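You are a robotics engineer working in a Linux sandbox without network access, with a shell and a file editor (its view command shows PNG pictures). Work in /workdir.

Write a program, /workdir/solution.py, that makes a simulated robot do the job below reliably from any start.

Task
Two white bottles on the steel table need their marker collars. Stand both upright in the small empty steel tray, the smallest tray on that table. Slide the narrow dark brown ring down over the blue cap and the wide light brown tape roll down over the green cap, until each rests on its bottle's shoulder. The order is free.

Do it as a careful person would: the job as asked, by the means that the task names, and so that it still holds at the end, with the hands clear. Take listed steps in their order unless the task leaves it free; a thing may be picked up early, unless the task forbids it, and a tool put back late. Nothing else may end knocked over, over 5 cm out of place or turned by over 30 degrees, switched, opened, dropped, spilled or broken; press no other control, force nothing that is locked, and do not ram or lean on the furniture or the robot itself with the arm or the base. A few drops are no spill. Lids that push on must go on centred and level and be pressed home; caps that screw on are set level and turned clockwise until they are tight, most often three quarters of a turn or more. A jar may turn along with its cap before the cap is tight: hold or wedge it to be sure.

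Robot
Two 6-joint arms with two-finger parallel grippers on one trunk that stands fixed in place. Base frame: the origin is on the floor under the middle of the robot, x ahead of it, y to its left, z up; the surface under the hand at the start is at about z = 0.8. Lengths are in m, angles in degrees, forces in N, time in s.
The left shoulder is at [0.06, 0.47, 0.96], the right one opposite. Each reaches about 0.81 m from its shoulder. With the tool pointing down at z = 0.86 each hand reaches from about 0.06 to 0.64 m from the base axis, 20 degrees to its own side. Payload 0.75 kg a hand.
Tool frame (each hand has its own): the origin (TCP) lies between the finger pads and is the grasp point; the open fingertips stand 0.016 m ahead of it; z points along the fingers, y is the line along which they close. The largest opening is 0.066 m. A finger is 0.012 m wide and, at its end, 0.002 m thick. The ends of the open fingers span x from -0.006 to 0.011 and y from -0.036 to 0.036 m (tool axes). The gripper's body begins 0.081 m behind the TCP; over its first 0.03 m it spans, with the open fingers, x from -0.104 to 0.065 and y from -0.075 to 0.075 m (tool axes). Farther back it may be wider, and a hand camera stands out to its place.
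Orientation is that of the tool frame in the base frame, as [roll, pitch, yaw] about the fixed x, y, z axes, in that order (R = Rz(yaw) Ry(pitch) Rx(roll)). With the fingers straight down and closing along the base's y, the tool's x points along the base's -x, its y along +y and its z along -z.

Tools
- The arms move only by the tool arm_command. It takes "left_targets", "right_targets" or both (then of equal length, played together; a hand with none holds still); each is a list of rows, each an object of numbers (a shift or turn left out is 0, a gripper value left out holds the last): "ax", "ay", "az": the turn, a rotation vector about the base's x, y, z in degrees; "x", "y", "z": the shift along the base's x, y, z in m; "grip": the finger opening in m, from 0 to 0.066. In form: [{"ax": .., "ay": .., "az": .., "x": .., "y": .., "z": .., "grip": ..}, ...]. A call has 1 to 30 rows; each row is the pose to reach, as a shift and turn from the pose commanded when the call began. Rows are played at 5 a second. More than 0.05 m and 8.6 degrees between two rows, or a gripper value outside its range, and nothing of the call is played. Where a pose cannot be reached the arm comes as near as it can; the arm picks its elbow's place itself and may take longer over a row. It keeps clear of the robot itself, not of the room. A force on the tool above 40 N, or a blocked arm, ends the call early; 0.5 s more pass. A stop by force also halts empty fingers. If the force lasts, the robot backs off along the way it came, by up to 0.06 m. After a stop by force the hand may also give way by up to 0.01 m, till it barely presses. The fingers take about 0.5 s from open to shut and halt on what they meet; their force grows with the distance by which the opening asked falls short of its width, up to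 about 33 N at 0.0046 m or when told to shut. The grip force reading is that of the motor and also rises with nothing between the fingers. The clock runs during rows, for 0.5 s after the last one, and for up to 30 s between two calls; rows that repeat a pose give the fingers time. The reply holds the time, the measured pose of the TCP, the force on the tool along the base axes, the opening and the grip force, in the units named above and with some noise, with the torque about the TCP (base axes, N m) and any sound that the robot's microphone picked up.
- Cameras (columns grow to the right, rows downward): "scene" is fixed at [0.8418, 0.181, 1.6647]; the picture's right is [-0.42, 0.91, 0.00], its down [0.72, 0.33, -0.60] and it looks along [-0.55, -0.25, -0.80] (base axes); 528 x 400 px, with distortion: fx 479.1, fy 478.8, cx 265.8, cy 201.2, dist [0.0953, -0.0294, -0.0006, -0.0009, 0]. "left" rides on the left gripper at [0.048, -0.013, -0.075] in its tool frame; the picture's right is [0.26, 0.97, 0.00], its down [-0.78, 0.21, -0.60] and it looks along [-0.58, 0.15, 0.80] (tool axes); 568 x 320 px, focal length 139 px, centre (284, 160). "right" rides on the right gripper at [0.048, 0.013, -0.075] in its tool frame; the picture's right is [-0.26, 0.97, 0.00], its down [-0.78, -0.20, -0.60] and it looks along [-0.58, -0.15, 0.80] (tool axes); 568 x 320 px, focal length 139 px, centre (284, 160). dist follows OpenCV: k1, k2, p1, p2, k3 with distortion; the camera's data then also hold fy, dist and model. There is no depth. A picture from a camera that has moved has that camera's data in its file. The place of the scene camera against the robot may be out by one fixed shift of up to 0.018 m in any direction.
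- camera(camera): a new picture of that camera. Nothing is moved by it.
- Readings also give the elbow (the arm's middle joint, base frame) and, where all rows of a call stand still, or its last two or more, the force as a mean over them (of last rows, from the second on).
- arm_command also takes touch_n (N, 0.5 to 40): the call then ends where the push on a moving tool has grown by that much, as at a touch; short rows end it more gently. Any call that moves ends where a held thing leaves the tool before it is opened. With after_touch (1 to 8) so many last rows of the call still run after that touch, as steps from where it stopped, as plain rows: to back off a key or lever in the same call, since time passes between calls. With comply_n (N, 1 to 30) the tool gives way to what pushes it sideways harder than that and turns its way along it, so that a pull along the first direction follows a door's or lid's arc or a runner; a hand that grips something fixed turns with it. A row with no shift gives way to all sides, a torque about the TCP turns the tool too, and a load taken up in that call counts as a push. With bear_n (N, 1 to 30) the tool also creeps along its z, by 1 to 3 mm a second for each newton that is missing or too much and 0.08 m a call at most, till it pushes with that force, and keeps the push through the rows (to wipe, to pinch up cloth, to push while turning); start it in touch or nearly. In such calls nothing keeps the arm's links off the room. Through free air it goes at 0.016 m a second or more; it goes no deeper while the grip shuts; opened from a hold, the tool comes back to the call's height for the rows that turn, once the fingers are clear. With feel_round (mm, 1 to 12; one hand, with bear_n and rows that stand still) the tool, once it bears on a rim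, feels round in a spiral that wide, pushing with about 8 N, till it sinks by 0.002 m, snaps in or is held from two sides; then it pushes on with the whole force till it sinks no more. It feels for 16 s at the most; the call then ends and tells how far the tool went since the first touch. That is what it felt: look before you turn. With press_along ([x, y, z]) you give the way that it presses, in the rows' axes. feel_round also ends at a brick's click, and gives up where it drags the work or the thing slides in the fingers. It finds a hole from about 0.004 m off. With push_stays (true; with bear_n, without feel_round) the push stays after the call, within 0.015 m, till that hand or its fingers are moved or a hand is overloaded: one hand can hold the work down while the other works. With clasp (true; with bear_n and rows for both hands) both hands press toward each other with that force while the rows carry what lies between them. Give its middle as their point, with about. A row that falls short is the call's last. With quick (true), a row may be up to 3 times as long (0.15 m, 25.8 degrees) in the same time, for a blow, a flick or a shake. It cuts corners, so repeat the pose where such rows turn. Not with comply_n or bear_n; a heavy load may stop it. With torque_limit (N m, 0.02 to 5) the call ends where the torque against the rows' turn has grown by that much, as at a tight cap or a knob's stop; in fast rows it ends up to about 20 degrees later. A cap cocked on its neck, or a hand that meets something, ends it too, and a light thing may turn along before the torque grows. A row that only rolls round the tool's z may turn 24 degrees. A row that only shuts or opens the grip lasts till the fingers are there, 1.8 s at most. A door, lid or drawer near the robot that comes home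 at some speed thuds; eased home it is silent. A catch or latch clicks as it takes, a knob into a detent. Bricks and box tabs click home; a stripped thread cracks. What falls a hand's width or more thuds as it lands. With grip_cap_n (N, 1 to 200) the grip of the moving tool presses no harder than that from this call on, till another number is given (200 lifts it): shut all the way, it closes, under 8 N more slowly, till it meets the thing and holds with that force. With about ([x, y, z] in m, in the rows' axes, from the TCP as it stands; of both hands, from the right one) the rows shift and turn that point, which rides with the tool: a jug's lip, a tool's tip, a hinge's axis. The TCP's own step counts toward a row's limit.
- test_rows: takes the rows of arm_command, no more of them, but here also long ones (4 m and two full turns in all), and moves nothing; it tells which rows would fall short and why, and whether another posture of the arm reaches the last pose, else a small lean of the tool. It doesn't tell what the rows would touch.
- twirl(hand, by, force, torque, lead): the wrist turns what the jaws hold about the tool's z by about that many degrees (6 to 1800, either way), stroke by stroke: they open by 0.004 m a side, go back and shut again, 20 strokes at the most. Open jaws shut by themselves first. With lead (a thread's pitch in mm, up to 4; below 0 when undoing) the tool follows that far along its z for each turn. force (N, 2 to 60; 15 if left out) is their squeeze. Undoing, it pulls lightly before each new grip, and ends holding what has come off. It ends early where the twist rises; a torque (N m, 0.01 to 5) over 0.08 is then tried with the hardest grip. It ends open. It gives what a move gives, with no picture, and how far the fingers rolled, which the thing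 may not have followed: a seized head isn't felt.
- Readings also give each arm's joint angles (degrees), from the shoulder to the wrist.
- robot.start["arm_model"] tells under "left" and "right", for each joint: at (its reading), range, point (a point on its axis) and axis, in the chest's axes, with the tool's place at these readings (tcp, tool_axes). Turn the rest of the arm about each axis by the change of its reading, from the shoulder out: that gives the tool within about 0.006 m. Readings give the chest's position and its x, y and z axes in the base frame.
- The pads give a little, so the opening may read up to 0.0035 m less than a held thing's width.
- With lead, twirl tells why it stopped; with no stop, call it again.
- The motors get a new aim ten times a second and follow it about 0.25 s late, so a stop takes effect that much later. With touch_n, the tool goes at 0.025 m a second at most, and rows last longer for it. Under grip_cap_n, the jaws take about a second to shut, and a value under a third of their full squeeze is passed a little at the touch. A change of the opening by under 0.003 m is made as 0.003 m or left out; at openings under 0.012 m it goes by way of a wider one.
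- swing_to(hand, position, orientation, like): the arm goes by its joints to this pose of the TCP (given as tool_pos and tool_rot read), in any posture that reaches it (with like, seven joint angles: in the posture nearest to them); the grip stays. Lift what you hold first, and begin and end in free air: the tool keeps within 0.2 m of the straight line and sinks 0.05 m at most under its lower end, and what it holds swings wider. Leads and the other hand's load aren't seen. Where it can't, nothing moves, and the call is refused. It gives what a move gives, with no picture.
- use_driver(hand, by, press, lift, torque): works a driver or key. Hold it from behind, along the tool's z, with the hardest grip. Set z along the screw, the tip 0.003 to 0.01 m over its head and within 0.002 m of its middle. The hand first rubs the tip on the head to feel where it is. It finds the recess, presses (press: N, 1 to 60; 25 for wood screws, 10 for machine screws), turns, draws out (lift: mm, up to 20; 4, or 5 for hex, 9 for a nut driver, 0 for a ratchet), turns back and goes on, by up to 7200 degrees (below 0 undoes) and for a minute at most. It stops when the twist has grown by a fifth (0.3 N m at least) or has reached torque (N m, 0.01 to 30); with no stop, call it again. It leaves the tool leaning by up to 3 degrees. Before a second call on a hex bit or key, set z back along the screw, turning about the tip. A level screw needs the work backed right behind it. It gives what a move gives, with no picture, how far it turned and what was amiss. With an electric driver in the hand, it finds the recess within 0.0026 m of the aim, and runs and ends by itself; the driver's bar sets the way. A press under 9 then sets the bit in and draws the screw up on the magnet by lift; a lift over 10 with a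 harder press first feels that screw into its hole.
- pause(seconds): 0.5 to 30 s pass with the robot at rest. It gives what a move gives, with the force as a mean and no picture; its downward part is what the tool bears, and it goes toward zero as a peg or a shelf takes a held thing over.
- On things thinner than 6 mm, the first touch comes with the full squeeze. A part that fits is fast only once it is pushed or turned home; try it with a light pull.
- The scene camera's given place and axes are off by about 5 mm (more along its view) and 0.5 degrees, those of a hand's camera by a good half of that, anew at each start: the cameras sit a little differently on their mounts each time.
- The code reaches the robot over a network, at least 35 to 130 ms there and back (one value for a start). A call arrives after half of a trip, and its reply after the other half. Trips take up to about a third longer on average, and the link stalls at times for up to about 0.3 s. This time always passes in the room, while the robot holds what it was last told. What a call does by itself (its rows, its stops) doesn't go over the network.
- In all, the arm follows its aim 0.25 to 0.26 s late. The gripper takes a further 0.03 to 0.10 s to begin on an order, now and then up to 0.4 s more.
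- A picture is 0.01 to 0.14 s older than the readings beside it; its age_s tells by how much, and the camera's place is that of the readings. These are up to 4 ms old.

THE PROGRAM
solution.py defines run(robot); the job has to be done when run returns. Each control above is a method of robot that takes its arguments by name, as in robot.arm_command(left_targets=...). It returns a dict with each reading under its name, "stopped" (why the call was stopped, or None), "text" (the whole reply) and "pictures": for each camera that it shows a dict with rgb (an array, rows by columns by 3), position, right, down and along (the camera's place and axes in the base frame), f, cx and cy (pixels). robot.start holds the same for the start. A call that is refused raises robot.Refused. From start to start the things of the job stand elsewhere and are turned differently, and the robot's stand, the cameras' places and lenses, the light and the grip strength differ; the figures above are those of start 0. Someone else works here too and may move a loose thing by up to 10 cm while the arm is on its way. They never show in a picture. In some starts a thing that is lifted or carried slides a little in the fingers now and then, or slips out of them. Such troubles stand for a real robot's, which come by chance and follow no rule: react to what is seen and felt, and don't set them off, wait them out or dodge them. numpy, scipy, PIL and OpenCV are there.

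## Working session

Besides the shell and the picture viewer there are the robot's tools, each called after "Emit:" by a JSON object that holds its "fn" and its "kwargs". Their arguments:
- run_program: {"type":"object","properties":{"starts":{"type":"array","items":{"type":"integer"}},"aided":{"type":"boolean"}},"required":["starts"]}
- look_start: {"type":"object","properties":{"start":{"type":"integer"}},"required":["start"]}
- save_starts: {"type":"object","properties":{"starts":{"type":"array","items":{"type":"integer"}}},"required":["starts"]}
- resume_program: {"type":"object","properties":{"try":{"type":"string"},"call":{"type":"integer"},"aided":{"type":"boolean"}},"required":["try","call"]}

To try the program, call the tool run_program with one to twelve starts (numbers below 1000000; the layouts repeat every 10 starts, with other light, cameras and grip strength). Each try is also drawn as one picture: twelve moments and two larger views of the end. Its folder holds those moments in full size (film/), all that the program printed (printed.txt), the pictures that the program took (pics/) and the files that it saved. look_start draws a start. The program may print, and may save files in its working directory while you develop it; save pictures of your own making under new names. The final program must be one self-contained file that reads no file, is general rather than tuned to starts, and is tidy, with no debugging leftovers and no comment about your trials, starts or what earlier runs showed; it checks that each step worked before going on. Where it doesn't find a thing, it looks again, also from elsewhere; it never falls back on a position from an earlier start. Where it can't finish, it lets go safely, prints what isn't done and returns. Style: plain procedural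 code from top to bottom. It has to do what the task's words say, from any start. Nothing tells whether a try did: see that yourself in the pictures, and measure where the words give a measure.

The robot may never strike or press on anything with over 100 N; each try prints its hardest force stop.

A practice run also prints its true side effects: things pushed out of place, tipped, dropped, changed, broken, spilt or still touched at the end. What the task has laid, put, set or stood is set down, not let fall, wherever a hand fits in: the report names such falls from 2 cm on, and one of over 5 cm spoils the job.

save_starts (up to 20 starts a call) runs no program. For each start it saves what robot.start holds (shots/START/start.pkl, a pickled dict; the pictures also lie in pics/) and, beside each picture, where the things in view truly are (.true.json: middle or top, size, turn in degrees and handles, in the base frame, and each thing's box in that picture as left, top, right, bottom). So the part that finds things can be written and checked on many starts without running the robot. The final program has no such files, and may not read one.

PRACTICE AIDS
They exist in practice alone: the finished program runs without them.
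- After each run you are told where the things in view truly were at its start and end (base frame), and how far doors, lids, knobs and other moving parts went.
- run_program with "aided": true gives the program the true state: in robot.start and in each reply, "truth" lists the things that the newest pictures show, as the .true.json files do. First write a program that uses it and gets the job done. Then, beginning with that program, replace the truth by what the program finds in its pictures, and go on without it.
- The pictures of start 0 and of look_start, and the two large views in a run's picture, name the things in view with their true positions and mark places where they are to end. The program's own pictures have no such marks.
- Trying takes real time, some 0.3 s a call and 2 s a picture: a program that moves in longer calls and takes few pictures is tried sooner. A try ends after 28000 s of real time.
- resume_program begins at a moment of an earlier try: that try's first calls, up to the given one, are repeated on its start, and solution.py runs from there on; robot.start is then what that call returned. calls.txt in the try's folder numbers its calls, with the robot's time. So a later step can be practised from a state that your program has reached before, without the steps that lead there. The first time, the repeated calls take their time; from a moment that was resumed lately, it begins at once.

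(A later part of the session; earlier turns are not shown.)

```bash
cd /workdir && ls && wc -l src/*.py && cat mk.sh wrap.py sh.sh
```

```text
__pycache__
an1.py
an2.py
an3.py
an4.py
an5.py
an6.py
dev.py
exp_base.py
held.pkl
kin.py
mk.sh
pics
pics.py
replay.py
runs
sh.sh
shots
solution.py
src
start0
t_fit.py
t_hand.py
t_held.py
t_plan.py
t_scene.py
t_show.py
t_slide.py
t_tray.py
v
wrap.py
   67 src/a_head.py
  324 src/b_vision.py
  134 src/c_arm.py
  219 src/d_look.py
  166 src/e_plan.py
  206 src/f_job.py
 1116 total
#!/bin/bash
cd /workdir
if [ "$1" = final ]; then cat src/[a-y]_*.py | grep -v '# DEV' > solution.py; else cat src/[a-y]_*.py wrap.py > solution.py; fi
python3 -m py_compile solution.py && wc -l solution.py


import pickle as _pk, sys as _sys, traceback as _tb
_NAMES={'saline bottle':'blue','peptone bottle':'green','nearly spent tape roll':'narrow','spare tape roll':'wide','steel freezing tray':'tray'}
np.set_printoptions(precision=3, suppress=True, linewidth=200)
_run=run
class _Proxy:
    def __init__(s,r): s.r=r; s.log=[('start',{},r.start)]; s.start=r.start; s.Refused=r.Refused; s.last={}; s.tr(r.start)
    def tr(s,r):
        for t in r.get('truth') or []:
            n=_NAMES.get(t['name'])
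            if n:
                v=np.r_[t['centre'],t.get('tilt',0)/1000]
                if n not in s.last or np.abs(v-s.last[n]).max()>0.0015: print('      TRUE',n,t['centre'],'tilt',t.get('tilt'),'yaw',t['yaw']); s.last[n]=v
    def __getattr__(s,k):
        def f(**kw):
            r=getattr(s.r,k)(**kw); s.log.append((k,kw,r))
            if k=='arm_command':
                h='left' if 'left_targets' in kw else 'right'
                print('#%d %s t=%.0f n=%d'%(len(s.log)-1,h[0],r['time'],len(kw[h+'_targets'])),r[h+'_tool_pos'],'F%.0f'%np.linalg.norm(r[h+'_wrist_force']),'w',r[h+'_grip_width'],(r['stopped'] or '')[:150],*[l for l in r['text'].split('\n') if 'sound' in l or 'heard' in l])
            elif k=='camera': print('#%d cam %s'%(len(s.log)-1,kw['camera']))
            else: print('#%d %s'%(len(s.log)-1,k))
            s.tr(r); return r
        return f
def run(robot):
    o=_sys.stdout; _sys.stdout=open('out.txt','w'); p=_Proxy(robot)
    try: _run(p)
    except Exception: print('CRASH',_tb.format_exc())
    finally:
        _sys.stdout.close(); _sys.stdout=o; _pk.dump(p.log,open('log.pkl','wb'))
    print(''.join(l[:110].rstrip()+'\n' for l in open('out.txt') if 'TROUBLE' in l or 'CRASH' in l or 'stopped' in l or 'Not done' in l)[:600])
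#!/bin/bash
sed -E 's/ +/ /g; s/\[ /[/g; s/ \]/]/g; s/,//g; s/0\.([0-9]{3})[0-9]/.\1/g; s/0\././g' /workdir/runs/$1/out.txt | awk '/^#[0-9]+ cam/{printf " |%s",$1; next} /^ /{printf "%s", $0; next} {printf "\n%s",$0}'; echo
```

```bash
cd /workdir && cat src/a_head.py src/b_vision.py
```

```text
"""Stand two bottles in the small steel tray and slide a marker collar over each cap."""
import cv2
import numpy as np
from scipy.spatial.transform import Rotation

UP = np.array([0.0, 0.0, 1.0])
HANDS = ("left", "right")

# Sizes of the things (m) and their weights (N).
TABLE_Z = 0.8
TRAY_HALF = np.array([0.162, 0.122])
TRAY_CORNER = 0.032
TRAY_FLOOR_HALF = np.array([0.143, 0.103])
TRAY_RIM = 0.042
TRAY_FLOOR = 0.004
BOTTLE_SHOULDER = 0.068
RING_HEIGHT = 0.048
# A thing's place is the middle of its top face; "radius" and "depth" describe its coloured part.
THINGS = dict(
    blue=dict(title="bottle with the blue cap", colour="blue", radius=0.019, bore=0.0, depth=0.019,
              height=0.19, body=0.04, weight=5.0),
    green=dict(title="bottle with the green cap", colour="green", radius=0.019, bore=0.0, depth=0.0185,
               height=0.17, body=0.042, weight=5.0),
    wide=dict(title="wide tape roll", colour="brown", radius=0.062, bore=0.034, depth=RING_HEIGHT,
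              height=RING_HEIGHT, body=0.062, weight=2.0),
    narrow=dict(title="narrow ring", colour="brown", radius=0.041, bore=0.036, depth=RING_HEIGHT,
                height=RING_HEIGHT, body=0.041, weight=0.3))
# Mix of red, green and blue that falls when going outward over an edge of each colour.
CONTRAST = dict(blue=(-1, 0, 1), green=(-0.6, 1, -0.4), brown=(1, 0, -1), black=(-0.3, -0.4, -0.3))

# A finger in tool axes, with y counted outward from its pad: its two straight edges with their
# outward sides, and the corners of its wedge and of its knuckle.
FINGER_EDGES = [((0.0076, 0.0049, 0.014), (0.0153, 0.0197, -0.022), (1, 1, 0)),
                ((-0.003, 0.0008, 0.014), (-0.0257, 0.0069, -0.05), (-1, -1, 0))]
FINGER_PARTS = [
    [(0.007, 0.0, 0.021), (0.007, 0.003, 0.021), (-0.002, 0.0, 0.021), (0.016, 0.003, -0.022),
     (0.016, 0.021, -0.022), (-0.028, 0.006, -0.055), (0.02, 0.006, -0.055)],
    [(0.016, 0.02, -0.022), (0.019, 0.036, -0.029), (0.021, 0.05, -0.04), (0.021, 0.052, -0.055),
     (0.021, 0.006, -0.055), (-0.028, 0.006, -0.055), (-0.02, 0.008, -0.09), (-0.01, 0.07, -0.08)]]

# The arms.
SHOULDERS = dict(left=np.array([0.06, 0.47, 0.96]), right=np.array([0.06, -0.47, 0.96]))
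UPPER_ARM, FOREARM, HAND_LENGTH = 0.306, 0.3, 0.2
OPEN = 0.066
PARKED = np.array([0.19, 0.0, 0.17])
TRAVEL_Z = 1.075
BASE_FRONT, BASE_TOP = 0.19, 0.85
# Points on the gripper's rail, camera and wrist, in tool axes.
GRIPPER_BODY = np.array(
    [(x, y, z) for x in (-0.035, 0.015, 0.065) for y in np.linspace(-0.085, 0.085, 5) for z in (-0.081, -0.125)]
    + [(x, y, z) for x in (-0.12, -0.075) for y in (-0.03, 0.03) for z in (-0.081, -0.14)]
    + [(x, y, z) for x in (-0.04, 0.04) for y in (-0.04, 0.04) for z in (-0.17, -0.22)])

# Where each camera's six errors and each thing's place lie in the estimate that is kept of them all.
SLOTS = dict(left=slice(0, 6), right=slice(6, 12), scene=slice(12, 18), blue=slice(18, 21),
             green=slice(21, 24), narrow=slice(24, 27), wide=slice(27, 30), tray=slice(30, 33))
JOINT_ERRORS = np.radians([1.2, 0.7, 0.9, 1.6, 2.7, 2.2])
SCENE_ERRORS = np.array([0.008, 0.008, 0.008, 0.012, 0.012, 0.012])

COLLARS = dict(narrow="blue", wide="green")
# How far a seated ring's top lies above its cap's top.
SEATS = dict(narrow=-0.003, wide=0.004)
# Places on the table that a hand looks down on when something is missing.
LOOKOUTS = [np.array([x, y, TABLE_Z]) for y in (0.1, -0.1, 0.4, -0.4) for x in (0.52, 0.3)]
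MAX_FAILURES = 6
MAX_ROUNDS = 20
MAX_STRAIN = 30


# ---------------------------------------------------------------- geometry

def unit(v):
    return v / np.maximum(np.linalg.norm(v, axis=-1, keepdims=True), 1e-9)


def turn(rotvec_degrees):
    return Rotation.from_rotvec(rotvec_degrees, degrees=True).as_matrix()


def ramp(value, low, high):
    return np.clip((value - low) / (high - low), 0.0, 1.0)


def angle_between(a, b):
    return np.degrees(np.arccos(np.clip(unit(a) @ unit(b), -1.0, 1.0)))


def turn_onto(a, b, part=1.0):
    """The shortest turn from one direction onto another, or a part of that turn."""
    return turn(part * angle_between(a, b) * unit(np.cross(a, b)))


def flat(v):
    return v * [1.0, 1.0, 0.0]


def at_height(point, z):
    return np.array([point[0], point[1], z])


def cylinder(top, axis, radius, height):
    """Points round both ends of a cylinder."""
    rim = top + radius * turn_onto(UP, axis) @ turn(np.arange(0, 360, 15)[:, None] * UP) @ [1.0, 0.0, 0.0]
    return np.vstack([rim, rim - height * axis])


# ---------------------------------------------------------------- pictures

def make_view(picture):
    """A picture's camera data with its white-balanced colours and a 0..1 map of each colour."""
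    rgb = cv2.GaussianBlur(np.asarray(picture["rgb"], np.float32), (0, 0), 0.7)
    high, low = rgb.max(axis=2), rgb.min(axis=2)
    grey = (low > 60) & (high < 245) & (high - low < 0.3 * high) & (rgb[..., 0] < 1.18 * rgb[..., 2])
    if grey.sum() > 500:
        cast = np.median(rgb[grey] / rgb[grey].mean(axis=1, keepdims=True), axis=0)
        rgb = rgb / cast * np.float32([0.98, 0.99, 1.03])
    r, g, b = rgb[..., 0], rgb[..., 1], rgb[..., 2]
    light = rgb.mean(axis=2)
    tint = (rgb.max(axis=2) - rgb.min(axis=2)) / (light + 15)
    return dict(
        position=np.array(picture["position"], float),
        axes=unit(np.array([picture["right"], picture["down"], picture["along"]], float)),
        focal=np.array([picture["f"], picture.get("fy", picture["f"])]),
        centre=np.array([picture["cx"], picture["cy"]]) - 0.5,
        dist=picture.get("dist"), rgb=rgb, light=light, clear=np.ones_like(light),
        blue=ramp((b - r) / (b + r + 12), 0.17, 0.3) * ramp((b - g) / (b + g + 12), 0.03, 0.1),
        green=ramp((g - np.maximum(r, b)) / (g + 12), 0.08, 0.2),
        brown=ramp((r - b) / (r + b + 12), 0.1, 0.28) * ramp((r - g) / (r + g + 12), 0.03, 0.08),
        warm=ramp((r - b) / (r + b + 12), -0.02, 0.1),
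        black=ramp(light, 75, 45) * ramp(tint, 0.45, 0.25))


def project(view, points):
    """Pixels of points; those behind or far beside the camera land outside the picture."""
    local = (points - view["position"]) @ view["axes"].T
    xy = np.clip(local[..., :2] / np.maximum(local[..., 2:], 1e-4), -8, 8)
    if view["dist"] is not None:
        k1, k2, p1, p2, k3 = view["dist"]
        x, y = xy[..., 0], xy[..., 1]
        rr = np.minimum(x * x + y * y, 1.5)
        gain = 1 + rr * (k1 + rr * (k2 + rr * k3))
        xy = np.stack([x * gain + 2 * p1 * x * y + p2 * (rr + 2 * x * x),
                       y * gain + 2 * p2 * x * y + p1 * (rr + 2 * y * y)], axis=-1)
    return xy * view["focal"] + view["centre"]


def sample(image, pixels):
    """Image values at a table of pixels; zero outside the picture."""
    pixels = np.asarray(pixels, np.float32)
    parts = [cv2.remap(image, pixels[i:i + 30000], None, cv2.INTER_LINEAR) for i in range(0, len(pixels), 30000)]
    return np.concatenate(parts)


def outline(view, name, tops, axes, grow=0.0, count=24):
    """For each of several poses of a thing, points round the silhouette of its coloured part."""
    thing, axes = THINGS[name], axes[..., None, :]
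    sight = tops[:, None] - view["position"]
    side = unit(np.cross(sight + 1e-6, axes))
    angles = (np.arange(count) + 0.5)[:, None] * 2 * np.pi / count
    radial = np.cos(angles) * np.cross(axes, side) + np.sin(angles) * side
    behind = np.sum(radial * sight, axis=-1, keepdims=True) + thing["radius"] > 0
    on_top = behind == (np.sum(sight * axes, axis=-1, keepdims=True) < 0)
    rise = np.where(on_top, grow / 2, -thing["depth"] - grow / 2)
    return tops[:, None] + (thing["radius"] + grow) * radial + rise * axes, radial, on_top


def match(view, name, tops, axes=UP):
    """How well (up to 1) the colours fit a thing in each of these poses."""
    thing = THINGS[name]
    colour = view[thing["colour"]]
    pixel = np.median(np.linalg.norm(tops - view["position"], axis=1)) / view["focal"][0]
    margin = 0.002 + 1.3 * pixel
    inner, radial, _ = outline(view, name, tops, axes, -min(margin, 0.004))
    outer = outline(view, name, tops, axes, margin + 0.003)[0]
    face = tops[:, None] + (thing["radius"] + thing["bore"]) / 2 * radial
    inner, outer = project(view, np.hstack([inner, face])), project(view, outer)
    seen_in = sample(view["clear"], inner)
    seen_out = sample(view["clear"], outer)
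    size = 2 * min(int(0.003 / pixel + 0.4), 4) + 1
    filled = sample(cv2.dilate(colour, np.ones((size, size), np.uint8)), inner)
    filled = (filled * seen_in).sum(axis=1) / (seen_in.sum(axis=1) + 1)
    spilt = (sample(colour, outer) * seen_out).sum(axis=1) / (seen_out.sum(axis=1) + 0.1)
    return (filled - spilt) * ramp(seen_in.mean(axis=1), 0.15, 0.7)


def search(view, name, top_z, near=None, within=0.0):
    """The best place of an upright thing with its top at this height, and its match."""
    xs, ys = np.meshgrid(np.arange(0.16, 0.85, 0.005), np.arange(-0.8, 0.8, 0.005))
    tops = np.stack([xs.ravel(), ys.ravel(), np.full(xs.size, top_z)], axis=1)
    if near is not None:
        tops = tops[np.linalg.norm(tops[:, :2] - near[:2], axis=1) < within]
    thing = THINGS[name]
    probes = (thing["radius"] + thing["bore"]) / 2 * np.array([[1, 0, 0], [0, 1, 0], [-1, 0, 0], [0, -1, 0]])
    if len(tops):
        tops = tops[sample(view[thing["colour"]], project(view, tops[:, None] + probes)).sum(axis=1) > 0.8]
    if not len(tops):
        return None, 0.0
    scores = match(view, name, tops)
    return tops[scores.argmax()], scores.max()


def flanks(view, tops, axes, radius, depths):
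    """For each of several poses of a cylinder, the edges along both its flanks."""
    side = np.cross(tops - view["position"] + 1e-6, axes)
    sine = np.minimum(radius / np.linalg.norm(side, axis=1, keepdims=True), 1.0)
    side, toward = unit(side) * np.sqrt(1 - sine ** 2), np.cross(unit(side), axes) * sine
    outward = np.stack([toward + side, toward - side], axis=1).repeat(len(depths), axis=1)
    along = np.broadcast_to(axes[:, None], outward.shape)
    return tops[:, None] + radius * outward - np.tile(depths, 2)[:, None] * along, along, outward


def thing_edges(view, name, tops, axes, plain=False, count=64):
    """Points on a thing's visible edges, with their directions and outward sides; plain edges part no colours."""
    thing, front = THINGS[name], slice(count // 3, 2 * count // 3)
    points, radial, on_top = outline(view, name, tops, axes, count=count)
    round_it = np.cross(axes[:, None], radial)
    edges = [(points, round_it, radial + np.where(on_top, 1.0, -1.0) * axes[:, None]),
             flanks(view, tops, axes, thing["radius"], np.linspace(0.15, 0.85, 6) * thing["depth"])]
    if thing["bore"]:
        edges.append((tops[:, None] + thing["bore"] * radial, round_it, -radial))
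    elif plain:
        edges.append(flanks(view, tops, axes, thing["body"], np.linspace(BOTTLE_SHOULDER, thing["height"] - 0.012, 16)))
    if plain:
        rim = (tops[:, None] + thing["radius"] * radial, round_it, radial - axes[:, None])
        edges.append([part[:, front] for part in rim])
    return [np.hstack(part) for part in zip(*edges)]


def edge_map(view, blur):
    """The strength of the picture's edges, by the cosine and sine of twice their direction."""
    gy, gx = np.gradient(np.log(view["rgb"] + 30), axis=(0, 1))
    energy = np.sum(gx * gx + gy * gy, axis=2, keepdims=True)
    lines = np.dstack([np.sum(gy * gy - gx * gx, axis=2), np.sum(-2 * gx * gy, axis=2)]) / (energy + 0.001)
    return cv2.GaussianBlur(lines * view["clear"][..., None], (0, 0), blur) * (0.5 + blur / 3)


def edge_match(view, lines, name, tops, axes):
    """How well (up to 1) the edges fit a thing in each of these poses."""
    points, along, _ = thing_edges(view, name, tops, axes, True, 32)
    pixels = project(view, points)
    dx, dy = unit(project(view, points + 1e-4 * along) - pixels).transpose(2, 0, 1)
    cos2, sin2 = sample(lines, pixels).transpose(2, 0, 1)
    return np.mean(cos2 * (dx * dx - dy * dy) + sin2 * 2 * dx * dy, axis=1)


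def hunt(views, name, tops, axes, play, tilt_play):
    """From these guesses of a thing's pose, close in on the one that fits the views best: top, axis and match."""
    random = np.random.default_rng(0)
    for scale in (1.0, 0.7, 0.5, 0.3, 0.2):
        scores = sum(match(view, name, tops, axes) + edge_match(view, edge_map(view, 0.7 + 2 * scale), name, tops, axes)
                     for view in views)
        best = np.argsort(-scores)[:15]
        found = tops[best[0]], axes[best[0]], scores[best[0]]
        noise = scale * random.normal(size=(2, 600, 3)) * (np.arange(600) >= len(best))[:, None]
        best = np.resize(best, 600)
        tops, axes = tops[best] + noise[0] * play, unit(axes[best] + noise[1] * np.radians(tilt_play))
    return found


def find_edges(view, colour, edges, reach, plain=False):
    """Pixel normals of model edges, the distances to the real edges along them, and the trust in each."""
    points, along, outward = edges
    pixels = project(view, points)
    normals = unit((project(view, points + 1e-4 * along) - pixels)[:, ::-1] * [1, -1])
    normals *= np.sign(np.sum(normals * (project(view, points + 1e-4 * outward) - pixels), axis=1))[:, None]
    steps = np.arange(-reach - 3, reach + 3.1, 0.5)
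    lines = pixels[:, None] + steps[:, None] * normals[:, None]
    rgb, inside, clear = (sample(view[key], lines) for key in ("rgb", colour, "clear"))
    level = rgb @ np.float32(CONTRAST[colour])
    before, after = slice(0, -8), slice(8, None)
    slope = np.linalg.norm(rgb[:, 5:-3] - rgb[:, 3:-5], axis=2)
    drop = (level[:, before] - level[:, after]) / (np.abs(level[:, before]) + 10)
    gate = ramp(inside[:, before], 0.15, 0.6) * ramp(drop, 0.1, 0.4)
    if colour in COLLARS.values():
        gate *= 1 - 0.8 * sample(view[colour], lines[:, after] + normals[:, None])
    gate = np.maximum(gate, 0.7 * plain) * (clear[:, before] * clear[:, after] > 0.99)
    steps = steps[4:-4]
    peak = (slope >= np.roll(slope, 1, axis=1)) & (slope > np.roll(slope, -1, axis=1)) & (np.abs(steps) <= reach)
    merit = peak * gate * slope / (slope + 10)
    best = np.clip((merit * (1 - 0.4 * (steps / reach) ** 2)).argmax(axis=1), 1, len(steps) - 2)
    rows = np.arange(len(points))
    left, mid, right = (slope[rows, best + k] for k in (-1, 0, 1))
    offsets = steps[best] + np.clip(0.25 * (right - left) / np.maximum(2 * mid - left - right, 1e-3), -0.5, 0.5)
    return normals, offsets, ramp(merit[rows, best], 0.12, 0.45), clear[:, clear.shape[1] // 2] > 0.99


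def fit_edges(view, colour, edges_at, place, axis, play, tilt_play, reaches, plain=False):
    """Shift and tilt a model onto the picture's edges: its place, axis and share of edges found."""
    start, tilted = place, np.zeros(3)
    prior = np.diag(1 / np.r_[np.broadcast_to(play, 3), np.full(3, np.radians(tilt_play))] ** 2)
    for reach in reaches:
        edges = edges_at(place, axis)
        normals, offsets, trust, visible = find_edges(view, colour, edges, reach, plain)
        points = edges[0]
        motions = [np.tile(e, (len(points), 1)) for e in np.eye(3)] + [np.cross(e, points - place) for e in np.eye(3)]
        pixels = project(view, points)
        slopes = np.stack([np.sum(normals * (project(view, points + 1e-5 * m) - pixels), axis=1) / 1e-5
                           for m in motions], axis=1)
        step = np.zeros(6)
        for spread in np.linspace(reach, max(0.5, reach / 5), 5):
            weights = trust / (1 + ((offsets - slopes @ step) / spread) ** 2) ** 2 / max(1.0, reach / 3) ** 2
            step = np.linalg.solve((slopes.T * weights) @ slopes + prior,
                                   (slopes.T * weights) @ offsets - prior @ np.r_[place - start, tilted])
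        place, tilted, axis = place + step[:3], tilted + step[3:], turn(np.degrees(step[3:])) @ axis
    agreeing = (trust > 0.3) & (np.abs(offsets - slopes @ step) < 1.2)
    return place, axis, agreeing.sum() / max(visible.sum(), 0.5 * len(points))


def fit_thing(view, name, top, axis=UP, play=0.02, tilt_play=0.5, reaches=(8, 6, 4, 3, 2), plain=False):
    return fit_edges(view, THINGS[name]["colour"],
                     lambda p, a: [part[0] for part in thing_edges(view, name, p[None], a[None], plain)],
                     top, axis, play, tilt_play, reaches, plain)


def fit_held(view, name, top, axis):
    """Fit a thing that may have slid between the fingers, all in tool axes: top, axis and share of edges found."""
    view = dict(view, brown=view["warm"])
    fits = []
    for x, tilt, z in ((0, 0, 0), (5, 0, 0), (-5, 0, 0), (0, 0, 6), (0, 0, -6), (0, 10, 0), (0, -10, 0)):
        rough = fit_thing(view, name, top + [x / 1000, 0, z / 1000], turn([0, tilt, 0]) @ axis,
                          [0.008, 0.002, 0.008], 8, (24, 20, 16, 12, 10, 8, 6, 4, 3))
        fits.append(fit_thing(view, name, rough[0], rough[1], [0.002, 0.001, 0.002], 2, (6, 4, 3, 2), True))
    return max(fits, key=lambda fit: fit[2] - 10 * np.linalg.norm(fit[0] - top) - angle_between(fit[1], axis) / 200)


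def finger_edges(tcp, frame, opening):
    edges = []
    for mirror in np.array([[1, -1, 1], [1, 1, 1]]):
        for tip, root, outward in FINGER_EDGES:
            line = tcp + ((np.linspace(tip, root, 16) + [0, opening / 2, 0]) * mirror) @ frame.T
            edges.append((line, np.tile(unit(line[1] - line[0]), (16, 1)), np.tile(frame @ (mirror * outward), (16, 1))))
    return [np.vstack(part) for part in zip(*edges)]


def hide(view, points, margin=2):
    """Mark what lies behind the hull of these points as not seen."""
    hull = cv2.convexHull(np.round(project(view, points)).astype(np.int32))
    cv2.fillConvexPoly(view["clear"], hull, 0.0)
    cv2.polylines(view["clear"], [hull], True, 0.0, 2 * margin)


def hide_fingers(view, tcp, frame, opening):
    for mirror in np.array([[1, -1, 1], [1, 1, 1]]):
        for part in FINGER_PARTS:
            hide(view, tcp + ((np.array(part) + [0, opening / 2, 0]) * mirror) @ frame.T)


def tray_rim(yaw):
    """Points round the tray's rim, from its middle, and the direction of the rim's normal at each."""
    points, normals = [], []
    for k in range(4):
        out, along = TRAY_HALF[k % 2], TRAY_HALF[1 - k % 2] - TRAY_CORNER
        bend = np.radians(np.arange(5, 90, 10))
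        side = [(out, t) for t in np.arange(-along, along, 0.008)]
        corner = np.column_stack([out - TRAY_CORNER * (1 - np.cos(bend)), along + TRAY_CORNER * np.sin(bend)])
        points.append(np.vstack([side, corner]) @ turn([0, 0, yaw + 90 * k])[:2, :2].T)
        normals.append(np.r_[np.zeros(len(side)), bend] + np.radians(yaw + 90 * k))
    return np.vstack(points), np.concatenate(normals)


def search_tray(view, middle, span, yaws):
    """The best fit of the small tray's rim to the picture's fine lines: middle, yaw and match."""
    cell, border = 0.003, 70
    half = np.ceil(np.array(span) / cell).astype(int) + border
    cells = np.dstack(np.meshgrid(np.arange(0, 2 * half[0] + 1, 0.5), np.arange(0, 2 * half[1] + 1, 0.5)))
    plane = np.dstack([middle + (cells - half) * cell, np.full(cells.shape[:2], TABLE_Z + TRAY_RIM)])
    pixels = project(view, plane)
    shade = np.log(sample(view["light"], pixels) + 30)
    shade = cv2.GaussianBlur(shade, (0, 0), 0.7) - cv2.GaussianBlur(shade, (0, 0), 2.5)
    plain = view["clear"] * (1 - np.maximum.reduce([view["brown"], view["blue"], view["green"]]))
    seen = cv2.erode(sample(plain, pixels), np.ones((9, 9), np.uint8))
    gy, gx = np.gradient(shade)
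    cos2, sin2, energy = (cv2.GaussianBlur(m, (0, 0), 2) for m in (gx * gx - gy * gy, 2 * gx * gy, gx * gx + gy * gy))
    if seen.max() < 0.5:
        return None, 0.0, 0.0
    grain = 3 * np.median(energy[seen > 0.5]) + 4e-6
    scale = seen / (0.7 * energy + 0.4 * cv2.GaussianBlur(energy, (0, 0), 6) + grain)
    cos2, sin2 = (cos2 * scale)[::2, ::2].copy(), (sin2 * scale)[::2, ::2].copy()
    best = (None, 0.0, 0.0)
    for yaw in yaws:
        points, normals = tray_rim(yaw)
        columns, rows = (np.round(points / cell).astype(int) + border).T
        score = 0
        for lines, expected in ((cos2, np.cos(2 * normals)), (sin2, np.sin(2 * normals))):
            pattern = np.zeros((2 * border + 1, 2 * border + 1), np.float32)
            np.add.at(pattern, (rows, columns), expected / len(points))
            score = score + cv2.matchTemplate(lines, pattern, cv2.TM_CCORR)
        j, i = np.unravel_index(score.argmax(), score.shape)
        if score[j, i] > best[2]:
            best = (plane[2 * (j + border), 2 * (i + border), :2], float(yaw), float(score[j, i]))
    return best
```

```bash
cd /workdir && cat src/c_arm.py src/d_look.py
```

```text
# ---------------------------------------------------------------- arms

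def tool_frame(heading, lean):
    """Tool axes with level jaws and the fingers leaning from straight down toward a heading."""
    return Rotation.from_euler("ZY", [heading, 180 - lean], degrees=True).as_matrix()


def posture(hand, tcp, frame):
    """Angles of waist, shoulder, elbow and wrist, and the twist (axis, shift) of each of the six joints."""
    shoulder, wrist = SHOULDERS[hand], tcp - HAND_LENGTH * frame[:, 2]
    reach = wrist - shoulder
    out = unit(flat(reach))
    bend = np.arccos(np.clip((reach @ reach - UPPER_ARM ** 2 - FOREARM ** 2) / (2 * UPPER_ARM * FOREARM), -1, 1))
    rise = np.arctan2(reach[2], reach @ out) + np.arctan2(FOREARM * np.sin(bend), UPPER_ARM + FOREARM * np.cos(bend))
    elbow = shoulder + UPPER_ARM * (np.cos(rise) * out + np.sin(rise) * UP)
    forearm, across = unit(wrist - elbow), np.array([-out[1], out[0], 0.0])
    axes = np.array([UP, across, across, unit(np.cross(forearm, frame[:, 2])), forearm, frame[:, 2]])
    pivots = np.array([shoulder, shoulder, elbow, wrist, wrist, wrist])
    angles = np.r_[np.degrees([np.arctan2(out[1], out[0]), -rise, bend]), angle_between(forearm, frame[:, 2])]
    return angles, np.hstack([axes, np.cross(pivots, axes)])


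def shift_at(twist, point):
    return np.cross(twist[..., :3], point) + twist[..., 3:]


def twisted(twist, point, frame):
    return point + shift_at(twist, point), Rotation.from_rotvec(twist[:3]).as_matrix() @ frame


def read_pose(state, hand):
    reading = state["reading"]
    return (np.array(reading[hand + "_tool_pos"]),
            Rotation.from_euler("xyz", reading[hand + "_tool_rot"], degrees=True).as_matrix())


def true_pose(state, hand):
    """The tool's pose, corrected for what has been learnt of the joints' errors."""
    pose = read_pose(state, hand)
    return twisted(state["mean"][SLOTS[hand]] @ posture(hand, *pose)[1], *pose)


def opening(state, hand):
    return state["reading"][hand + "_grip_width"]


def lead(twists, tcp, play, load):
    """Shift and turn by which a command has to lead the tool, against joint friction and a load."""
    shifts = shift_at(twists[:4], tcp)
    levers = -shifts[:, 2]
    sag = np.array([0.0, 0.39, 0.27, 0.8]) * load * levers
    friction = np.array([0.15, 0.3 + 1.45 * levers[1], 0.47, 0.22]) + 0.3 * np.abs(sag)
    angles = play * friction - sag - np.array([0.0, 2.1 * levers[1], 0.0, 0.0])
    return np.r_[np.radians(angles) @ shifts, angles @ twists[:4, :3]]


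def path_rows(state, hand, goal, step):
    """Rows along the straight way to a true pose, each with the side of its play that each joint is on."""
    arm = state[hand]
    tcp, frame = read_pose(state, hand)
    aim = goal
    for _ in range(2):
        aim = twisted(-state["mean"][SLOTS[hand]] @ posture(hand, *aim)[1], *goal)
    way = np.r_[aim[0] - tcp, Rotation.from_matrix(aim[1] @ frame.T).as_rotvec(degrees=True)]
    count = int(max(1, np.linalg.norm(way[:3]) / step, np.linalg.norm(way[3:]) / 6)) + 1
    passed, twists = posture(hand, tcp, frame)
    play, first_lead = arm["play"], lead(twists, tcp, arm["play"], arm["load"])
    arm["load"] = THINGS[arm["holds"]]["weight"] if arm["holds"] else 0.0
    rows, last = [], np.zeros(6)
    for part in np.linspace(0, 1, count + 1)[1:, None] * way:
        angles, twists = posture(hand, tcp + part[:3], turn(part[3:]) @ frame)
        play = np.where(np.abs(angles - passed) > 0.1, np.sign(angles - passed), play)
        passed = np.where(np.sign(angles - passed) == play, angles, passed)
        row = part + lead(twists, tcp + part[:3], play, arm["load"]) - first_lead
        pieces = int(max(np.linalg.norm((row - last)[:3]) / 0.045, np.linalg.norm((row - last)[3:]) / 8)) + 1
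        rows += [(piece, play) for piece in np.linspace(last, row, pieces + 1)[1:]]
        last = row
    return rows


def wall(name):
    """The width that the fingers take hold of: a ring's wall or a whole cap."""
    thing = THINGS[name]
    return thing["radius"] - thing["bore"] if thing["bore"] else 2 * thing["radius"]


def grips(state, hand, name):
    return max(wall(name) - 0.008, 0.0015) < opening(state, hand) < wall(name) + 0.008


def move(state, hand, tcp, frame, step=0.03, grip=None):
    """Move the tool straight to a true pose; after a stop, go on more slowly."""
    arm, stops = state[hand], 0
    for _ in range(10):
        rows = path_rows(state, hand, (tcp, frame), step)
        targets = [dict(zip(("x", "y", "z", "ax", "ay", "az"), row.tolist())) for row, _ in rows[:30]]
        if grip is not None:
            targets[0]["grip"] = grip
        state["reading"] = state["robot"].arm_command(**{hand + "_targets": targets})
        stopped = state["reading"]["stopped"]
        arm["play"] = np.array([0.0, 1.0, 1.0, 1.0]) if stopped else rows[len(targets) - 1][1]
        if arm["holds"] and not grips(state, hand, arm["holds"]):
            arm["holds"] = None
            raise RuntimeError("it slipped out of the fingers")
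        if not stopped and len(rows) <= 30:
            return
        if stopped:
            stops, step = stops + 1, min(step, 0.016) / 2
            if stops == 3:
                break
    raise RuntimeError("the arm was stopped")


def set_grip(state, hand, width):
    state["reading"] = state["robot"].arm_command(**{hand + "_targets": [{"grip": width}]})


def way_out(frame):
    """The way from a grasp, for each metre of height, along which the hand's camera keeps it in view."""
    lean = np.clip(angle_between(frame[:, 2], -UP) - 8, 0, 52)
    return UP - np.tan(np.radians(lean)) * unit(flat(frame[:, 2]))


def park(state, hand):
    """Rise above the bottles and draw the hand back to its own side."""
    tcp, frame = true_pose(state, hand)
    if tcp[2] < TRAVEL_Z - 0.015:
        tcp = tcp + min(TRAVEL_Z - tcp[2], 0.05) * way_out(frame)
        move(state, hand, tcp, frame, 0.02)
    if tcp[2] < TRAVEL_Z - 0.015:
        move(state, hand, at_height(tcp, TRAVEL_Z), frame)
    move(state, hand, SHOULDERS[hand] + PARKED, tool_frame(0, 0), 0.04, OPEN)


# ---------------------------------------------------------------- keeping track of things

def place_of(state, name):
    return state["mean"][SLOTS[name]].copy()


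def upright(state, name):
    return state["axes"][name][2] == 1.0


def set_place(state, name, top, doubt, axis=UP):
    slot = SLOTS[name]
    state["mean"][slot] = top
    state["cov"][slot, :] = state["cov"][:, slot] = 0.0
    state["cov"][slot, slot] = np.diag(np.square([doubt, doubt, 0.0015]))
    state["axes"][name] = axis


def learn(state, view, name, top, height):
    """Kalman update of a thing's place and of the camera's errors; a thing far off its place has been moved."""
    camera, mean, cov = SLOTS[view["camera"]], state["mean"], state["cov"]
    slopes = np.zeros((3, len(mean)))
    slopes[:, camera], slopes[:, SLOTS[name]] = -shift_at(view["twists"], top).T, np.eye(3)
    top = top - slopes[:, camera] @ (mean[camera] - view["errors"])
    sight = top - view["position"]
    distance = np.linalg.norm(sight)
    across = 0.004 if name == "tray" else 0.002 if view["camera"] == "scene" else 0.0005 + 0.008 * distance
    along = 0.3 if view["camera"] == "scene" or name == "tray" else 0.01 + 0.1 * distance
    noise = across ** 2 * np.eye(3) + along ** 2 * np.outer(sight, sight)
    cov[SLOTS[name], SLOTS[name]] += np.diag(np.square([0.001, 0.001, 0.0]))
    miss = top - place_of(state, name)
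    if name not in state["axes"] or miss @ np.linalg.solve(slopes @ cov @ slopes.T + noise, miss) > 20:
        set_place(state, name, np.r_[top[:2], height], 0.1)
    gain = cov @ slopes.T @ np.linalg.inv(slopes @ cov @ slopes.T + noise)
    mean += gain @ (top - place_of(state, name))
    cov -= gain @ slopes @ cov


def look(state, camera):
    """A new picture, with the camera's place corrected and the robot's own parts marked as hiding."""
    view = make_view(state["robot"].camera(camera=camera)["pictures"][camera])
    slot = SLOTS[camera]
    if camera == "scene":
        twists = np.block([[np.eye(3), np.cross(view["position"], np.eye(3))], [np.zeros((3, 3)), np.eye(3)]])
    else:
        tcp, frame = read_pose(state, camera)
        width = opening(state, camera)
        if state[camera]["mount"] is None:
            seen = fit_edges(view, "black", lambda place, _: finger_edges(place, frame, width),
                             tcp, UP, 0.005, 0.001, (14, 10, 7, 5, 3, 2))[0]
            state[camera]["mount"] = frame.T @ (tcp - seen)
        view["position"] += frame @ state[camera]["mount"]
        hide_fingers(view, tcp, frame, width)
        twists = posture(camera, tcp, frame)[1]
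        state["cov"][slot, slot] += np.diag((0.08 * JOINT_ERRORS) ** 2)
    view.update(camera=camera, twists=twists, errors=state["mean"][slot].copy())
    view["position"], axes = twisted(view["errors"] @ twists, view["position"], view["axes"].T)
    view["axes"] = axes.T
    return view


def tray_coordinates(state, points):
    return (points - place_of(state, "tray")) @ turn([0, 0, state["tray_yaw"]])


def in_tray(state, point, margin=0.0):
    return "tray" in state["axes"] and np.all(np.abs(tray_coordinates(state, point)[:2]) < TRAY_FLOOR_HALF - margin)


def standing_height(state, name, point):
    return TABLE_Z + THINGS[name]["height"] + TRAY_FLOOR * in_tray(state, point)


def hide_thing(state, view, name):
    thing = THINGS[name]
    hide(view, cylinder(place_of(state, name), state["axes"][name], thing["radius"], thing["depth"]), 1)


def spot(state, view, name, within=None):
    """Look for an upright thing in a view, near its known place or anywhere, and take in its place."""
    near = place_of(state, name) if within else None
    height = near[2] if within else TABLE_Z + THINGS[name]["height"]
    top, score = search(view, name, height, near, within)
    if score < 0.3:
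        return False
    if view["camera"] == "scene":
        top, axis, share = fit_thing(view, name, top, UP, [0.02, 0.02, 1e-4], 1.5, (3, 2, 2))
    else:
        top, axis, share = fit_thing(view, name, top, UP, 0.03, 3)
    print("  spot", view["camera"], name, top, "%.2f %.2f %.0f" % (score, share, angle_between(axis, UP)))  # DEV
    off_height = abs(top[2] - height) - 0.08 * np.linalg.norm(top - view["position"])
    if share < 0.35 or score + share < 0.9 or off_height > 0.012 or angle_between(axis, UP) > 14:
        return False
    learn(state, view, name, top, height if on_a_bottle(name, top) else standing_height(state, name, top))
    hide_thing(state, view, name)
    return True


def follow(state, view, name, within):
    """Measure a tilted thing anew, near its known pose."""
    shifts = np.array(np.meshgrid(np.linspace(-1, 1, 15), np.linspace(-1, 1, 15), (-0.2, 0, 0.2))).reshape(3, -1).T
    axis = state["axes"][name]
    top = hunt([view], name, place_of(state, name) + within * shifts, np.tile(axis, (len(shifts), 1)), 0.003, 0)[0]
    top, axis, share = fit_thing(view, name, top, axis, 0.01, 4)
    print("  follow", name, top, axis, "%.2f" % share)  # DEV
    if share < 0.35:
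        return False
    top, axis, _ = fit_thing(view, name, top, axis, 0.002, 3, (6, 4, 3, 2), True)
    set_place(state, name, top, 0.01, axis)
    return True


def spot_tray(state, view):
    """Look for the tray where it was and, in case it has been moved or isn't known yet, all over the table."""
    middle, yaw, score = search_tray(view, np.array([0.55, 0.0]), (0.27, 0.45), range(0, 180, 3))
    found = score > 0.5
    if "tray" in state["axes"]:
        unmoved = search_tray(view, place_of(state, "tray")[:2], (0.015, 0.015), state["tray_yaw"] + np.arange(-2, 3))
        if unmoved[2] > (score - 0.12 if found else 0.25):
            (middle, yaw, score), found = unmoved, True
    print("  tray", view["camera"], middle, yaw, "%.2f" % score)  # DEV
    if found:
        learn(state, view, "tray", at_height(middle, TABLE_Z + TRAY_RIM), TABLE_Z + TRAY_RIM)
        state["tray_yaw"] = yaw
    return found


def look_down_on(state, place):
    """A view of a place from above, by the nearer hand, which is then parked again."""
    hand = min(HANDS, key=lambda hand: np.linalg.norm(place - SHOULDERS[hand]))
    reach = flat(place - SHOULDERS[hand])
    radius = np.clip(np.linalg.norm(reach) - 0.05, 0.24, 0.45)
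    lean = np.clip(np.degrees(np.arctan2(np.linalg.norm(reach) - radius, 0.3)), 0, 35)
    frame = tool_frame(np.degrees(np.arctan2(reach[1], reach[0])), lean)
    move(state, hand, at_height(SHOULDERS[hand] + radius * unit(reach), TRAVEL_Z + 0.035), frame, 0.04)
    view = look(state, hand)
    park(state, hand)
    return view


def resting_poses(state, views, name):
    """Poses in which a thing could stand, lean or lie along the lines of sight to its colour."""
    thing = THINGS[name]
    tilts, headings = np.radians(np.meshgrid(np.arange(0, 91 if thing["bore"] else 106, 15), np.arange(0, 360, 6)))
    axes = np.dstack([np.sin(tilts) * np.cos(headings), np.sin(tilts) * np.sin(headings), np.cos(tilts)]).reshape(-1, 3)
    heights = thing["body"] * np.hypot(axes[:, 0], axes[:, 1]) + (thing["height"] - thing["depth"] / 2) * axes[:, 2]
    heights = TABLE_Z + TRAY_FLOOR / 2 + np.maximum(heights, thing["radius"] * (not thing["bore"]))
    middles = []
    for view in views:
        for height in (heights[0], heights[-1]):
            top, score = search(view, name, height + thing["depth"] / 2)
            if score > 0.15:
                sight = at_height(top, height) - view["position"]
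                middles.append(view["position"] + np.outer((heights - view["position"][2]) / sight[2], sight))
    if COLLARS.get(name) in state["done"]:
        middles += [np.tile(place_of(state, COLLARS[name]) - drop * UP, (len(axes), 1)) for drop in (0.0, 0.022)]
    axes = np.tile(axes, (len(middles), 1))
    return np.reshape(middles, (-1, 3)) + thing["depth"] / 2 * axes, axes


def inspect(state, name, found):
    """Find a missing or fallen thing in whatever pose, by the scene camera together with a hand's."""
    others = [other for other in found if other in COLLARS]
    scene = look(state, "scene")
    for other in others:
        hide_thing(state, scene, other)
    rough, score = search(scene, name, TABLE_Z + 0.03 + THINGS[name]["height"] / 2)
    for place in [rough] * int(score > 0.25) + [place_of(state, name)] * (name in state["axes"]) + LOOKOUTS:
        views = [look_down_on(state, place), look(state, "scene")]
        for view in views:
            for other in others:
                hide_thing(state, view, other)
        tops, axes = resting_poses(state, views, name)
        if len(tops):
            top, axis, score = hunt(views, name, tops, axes, 0.005, 6)
            share = fit_thing(views[0], name, top, axis, 0.01, 3, (4, 3, 2))[2]
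            print("  INSPECT", name, top, axis, "%.2f %.2f" % (score, share))  # DEV
            if score > 0.7 and share > 0.45:
                if angle_between(axis, UP) < 12 and abs(top[2] - standing_height(state, name, top)) < 0.025:
                    top, axis = at_height(top, standing_height(state, name, top)), UP
                set_place(state, name, top, 0.01, axis)
                return True
    return False


def seated(state, ring):
    """Whether a ring, as last seen, lies level round its bottle's neck and down on the shoulder."""
    miss = place_of(state, ring) - place_of(state, COLLARS[ring]) - SEATS[ring] * UP
    return np.linalg.norm(flat(miss)) < 0.018 and abs(miss[2]) < 0.012 and angle_between(state["axes"][ring], UP) < 14


def survey(state):
    """With the hands parked, find all things and strike out what no longer holds; the names of those found."""
    view, found, done = look(state, "scene"), set(), state["done"]
    for name in sorted(("blue", "green", "wide", "narrow"), key=lambda name: name not in done & set(COLLARS)):
        if name not in found | state["doubted"] and spot(state, view, name, 0.12 if name in state["axes"] else None):
            found.add(name)
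            if name in done and name in COLLARS and seated(state, name):
                found.add(COLLARS[name])
    if spot_tray(state, view) or any(spot_tray(state, look_down_on(state, place)) for place in LOOKOUTS[::2]):
        found.add("tray")
    for name in ("blue", "green", "wide", "narrow"):
        if name not in found and state["failures"][name] < MAX_FAILURES:
            if inspect(state, name, found):
                found.add(name)
            else:
                state["failures"][name] += 2
    state["doubted"] -= found
    for ring, bottle in COLLARS.items():
        if not (bottle in found and upright(state, bottle) and in_tray(state, place_of(state, bottle), 0.03)):
            done.discard(bottle)
        if bottle in done and ring in found and seated(state, ring):
            state["axes"][ring] = UP
            done.add(ring)
        else:
            done.discard(ring)
    return found
```

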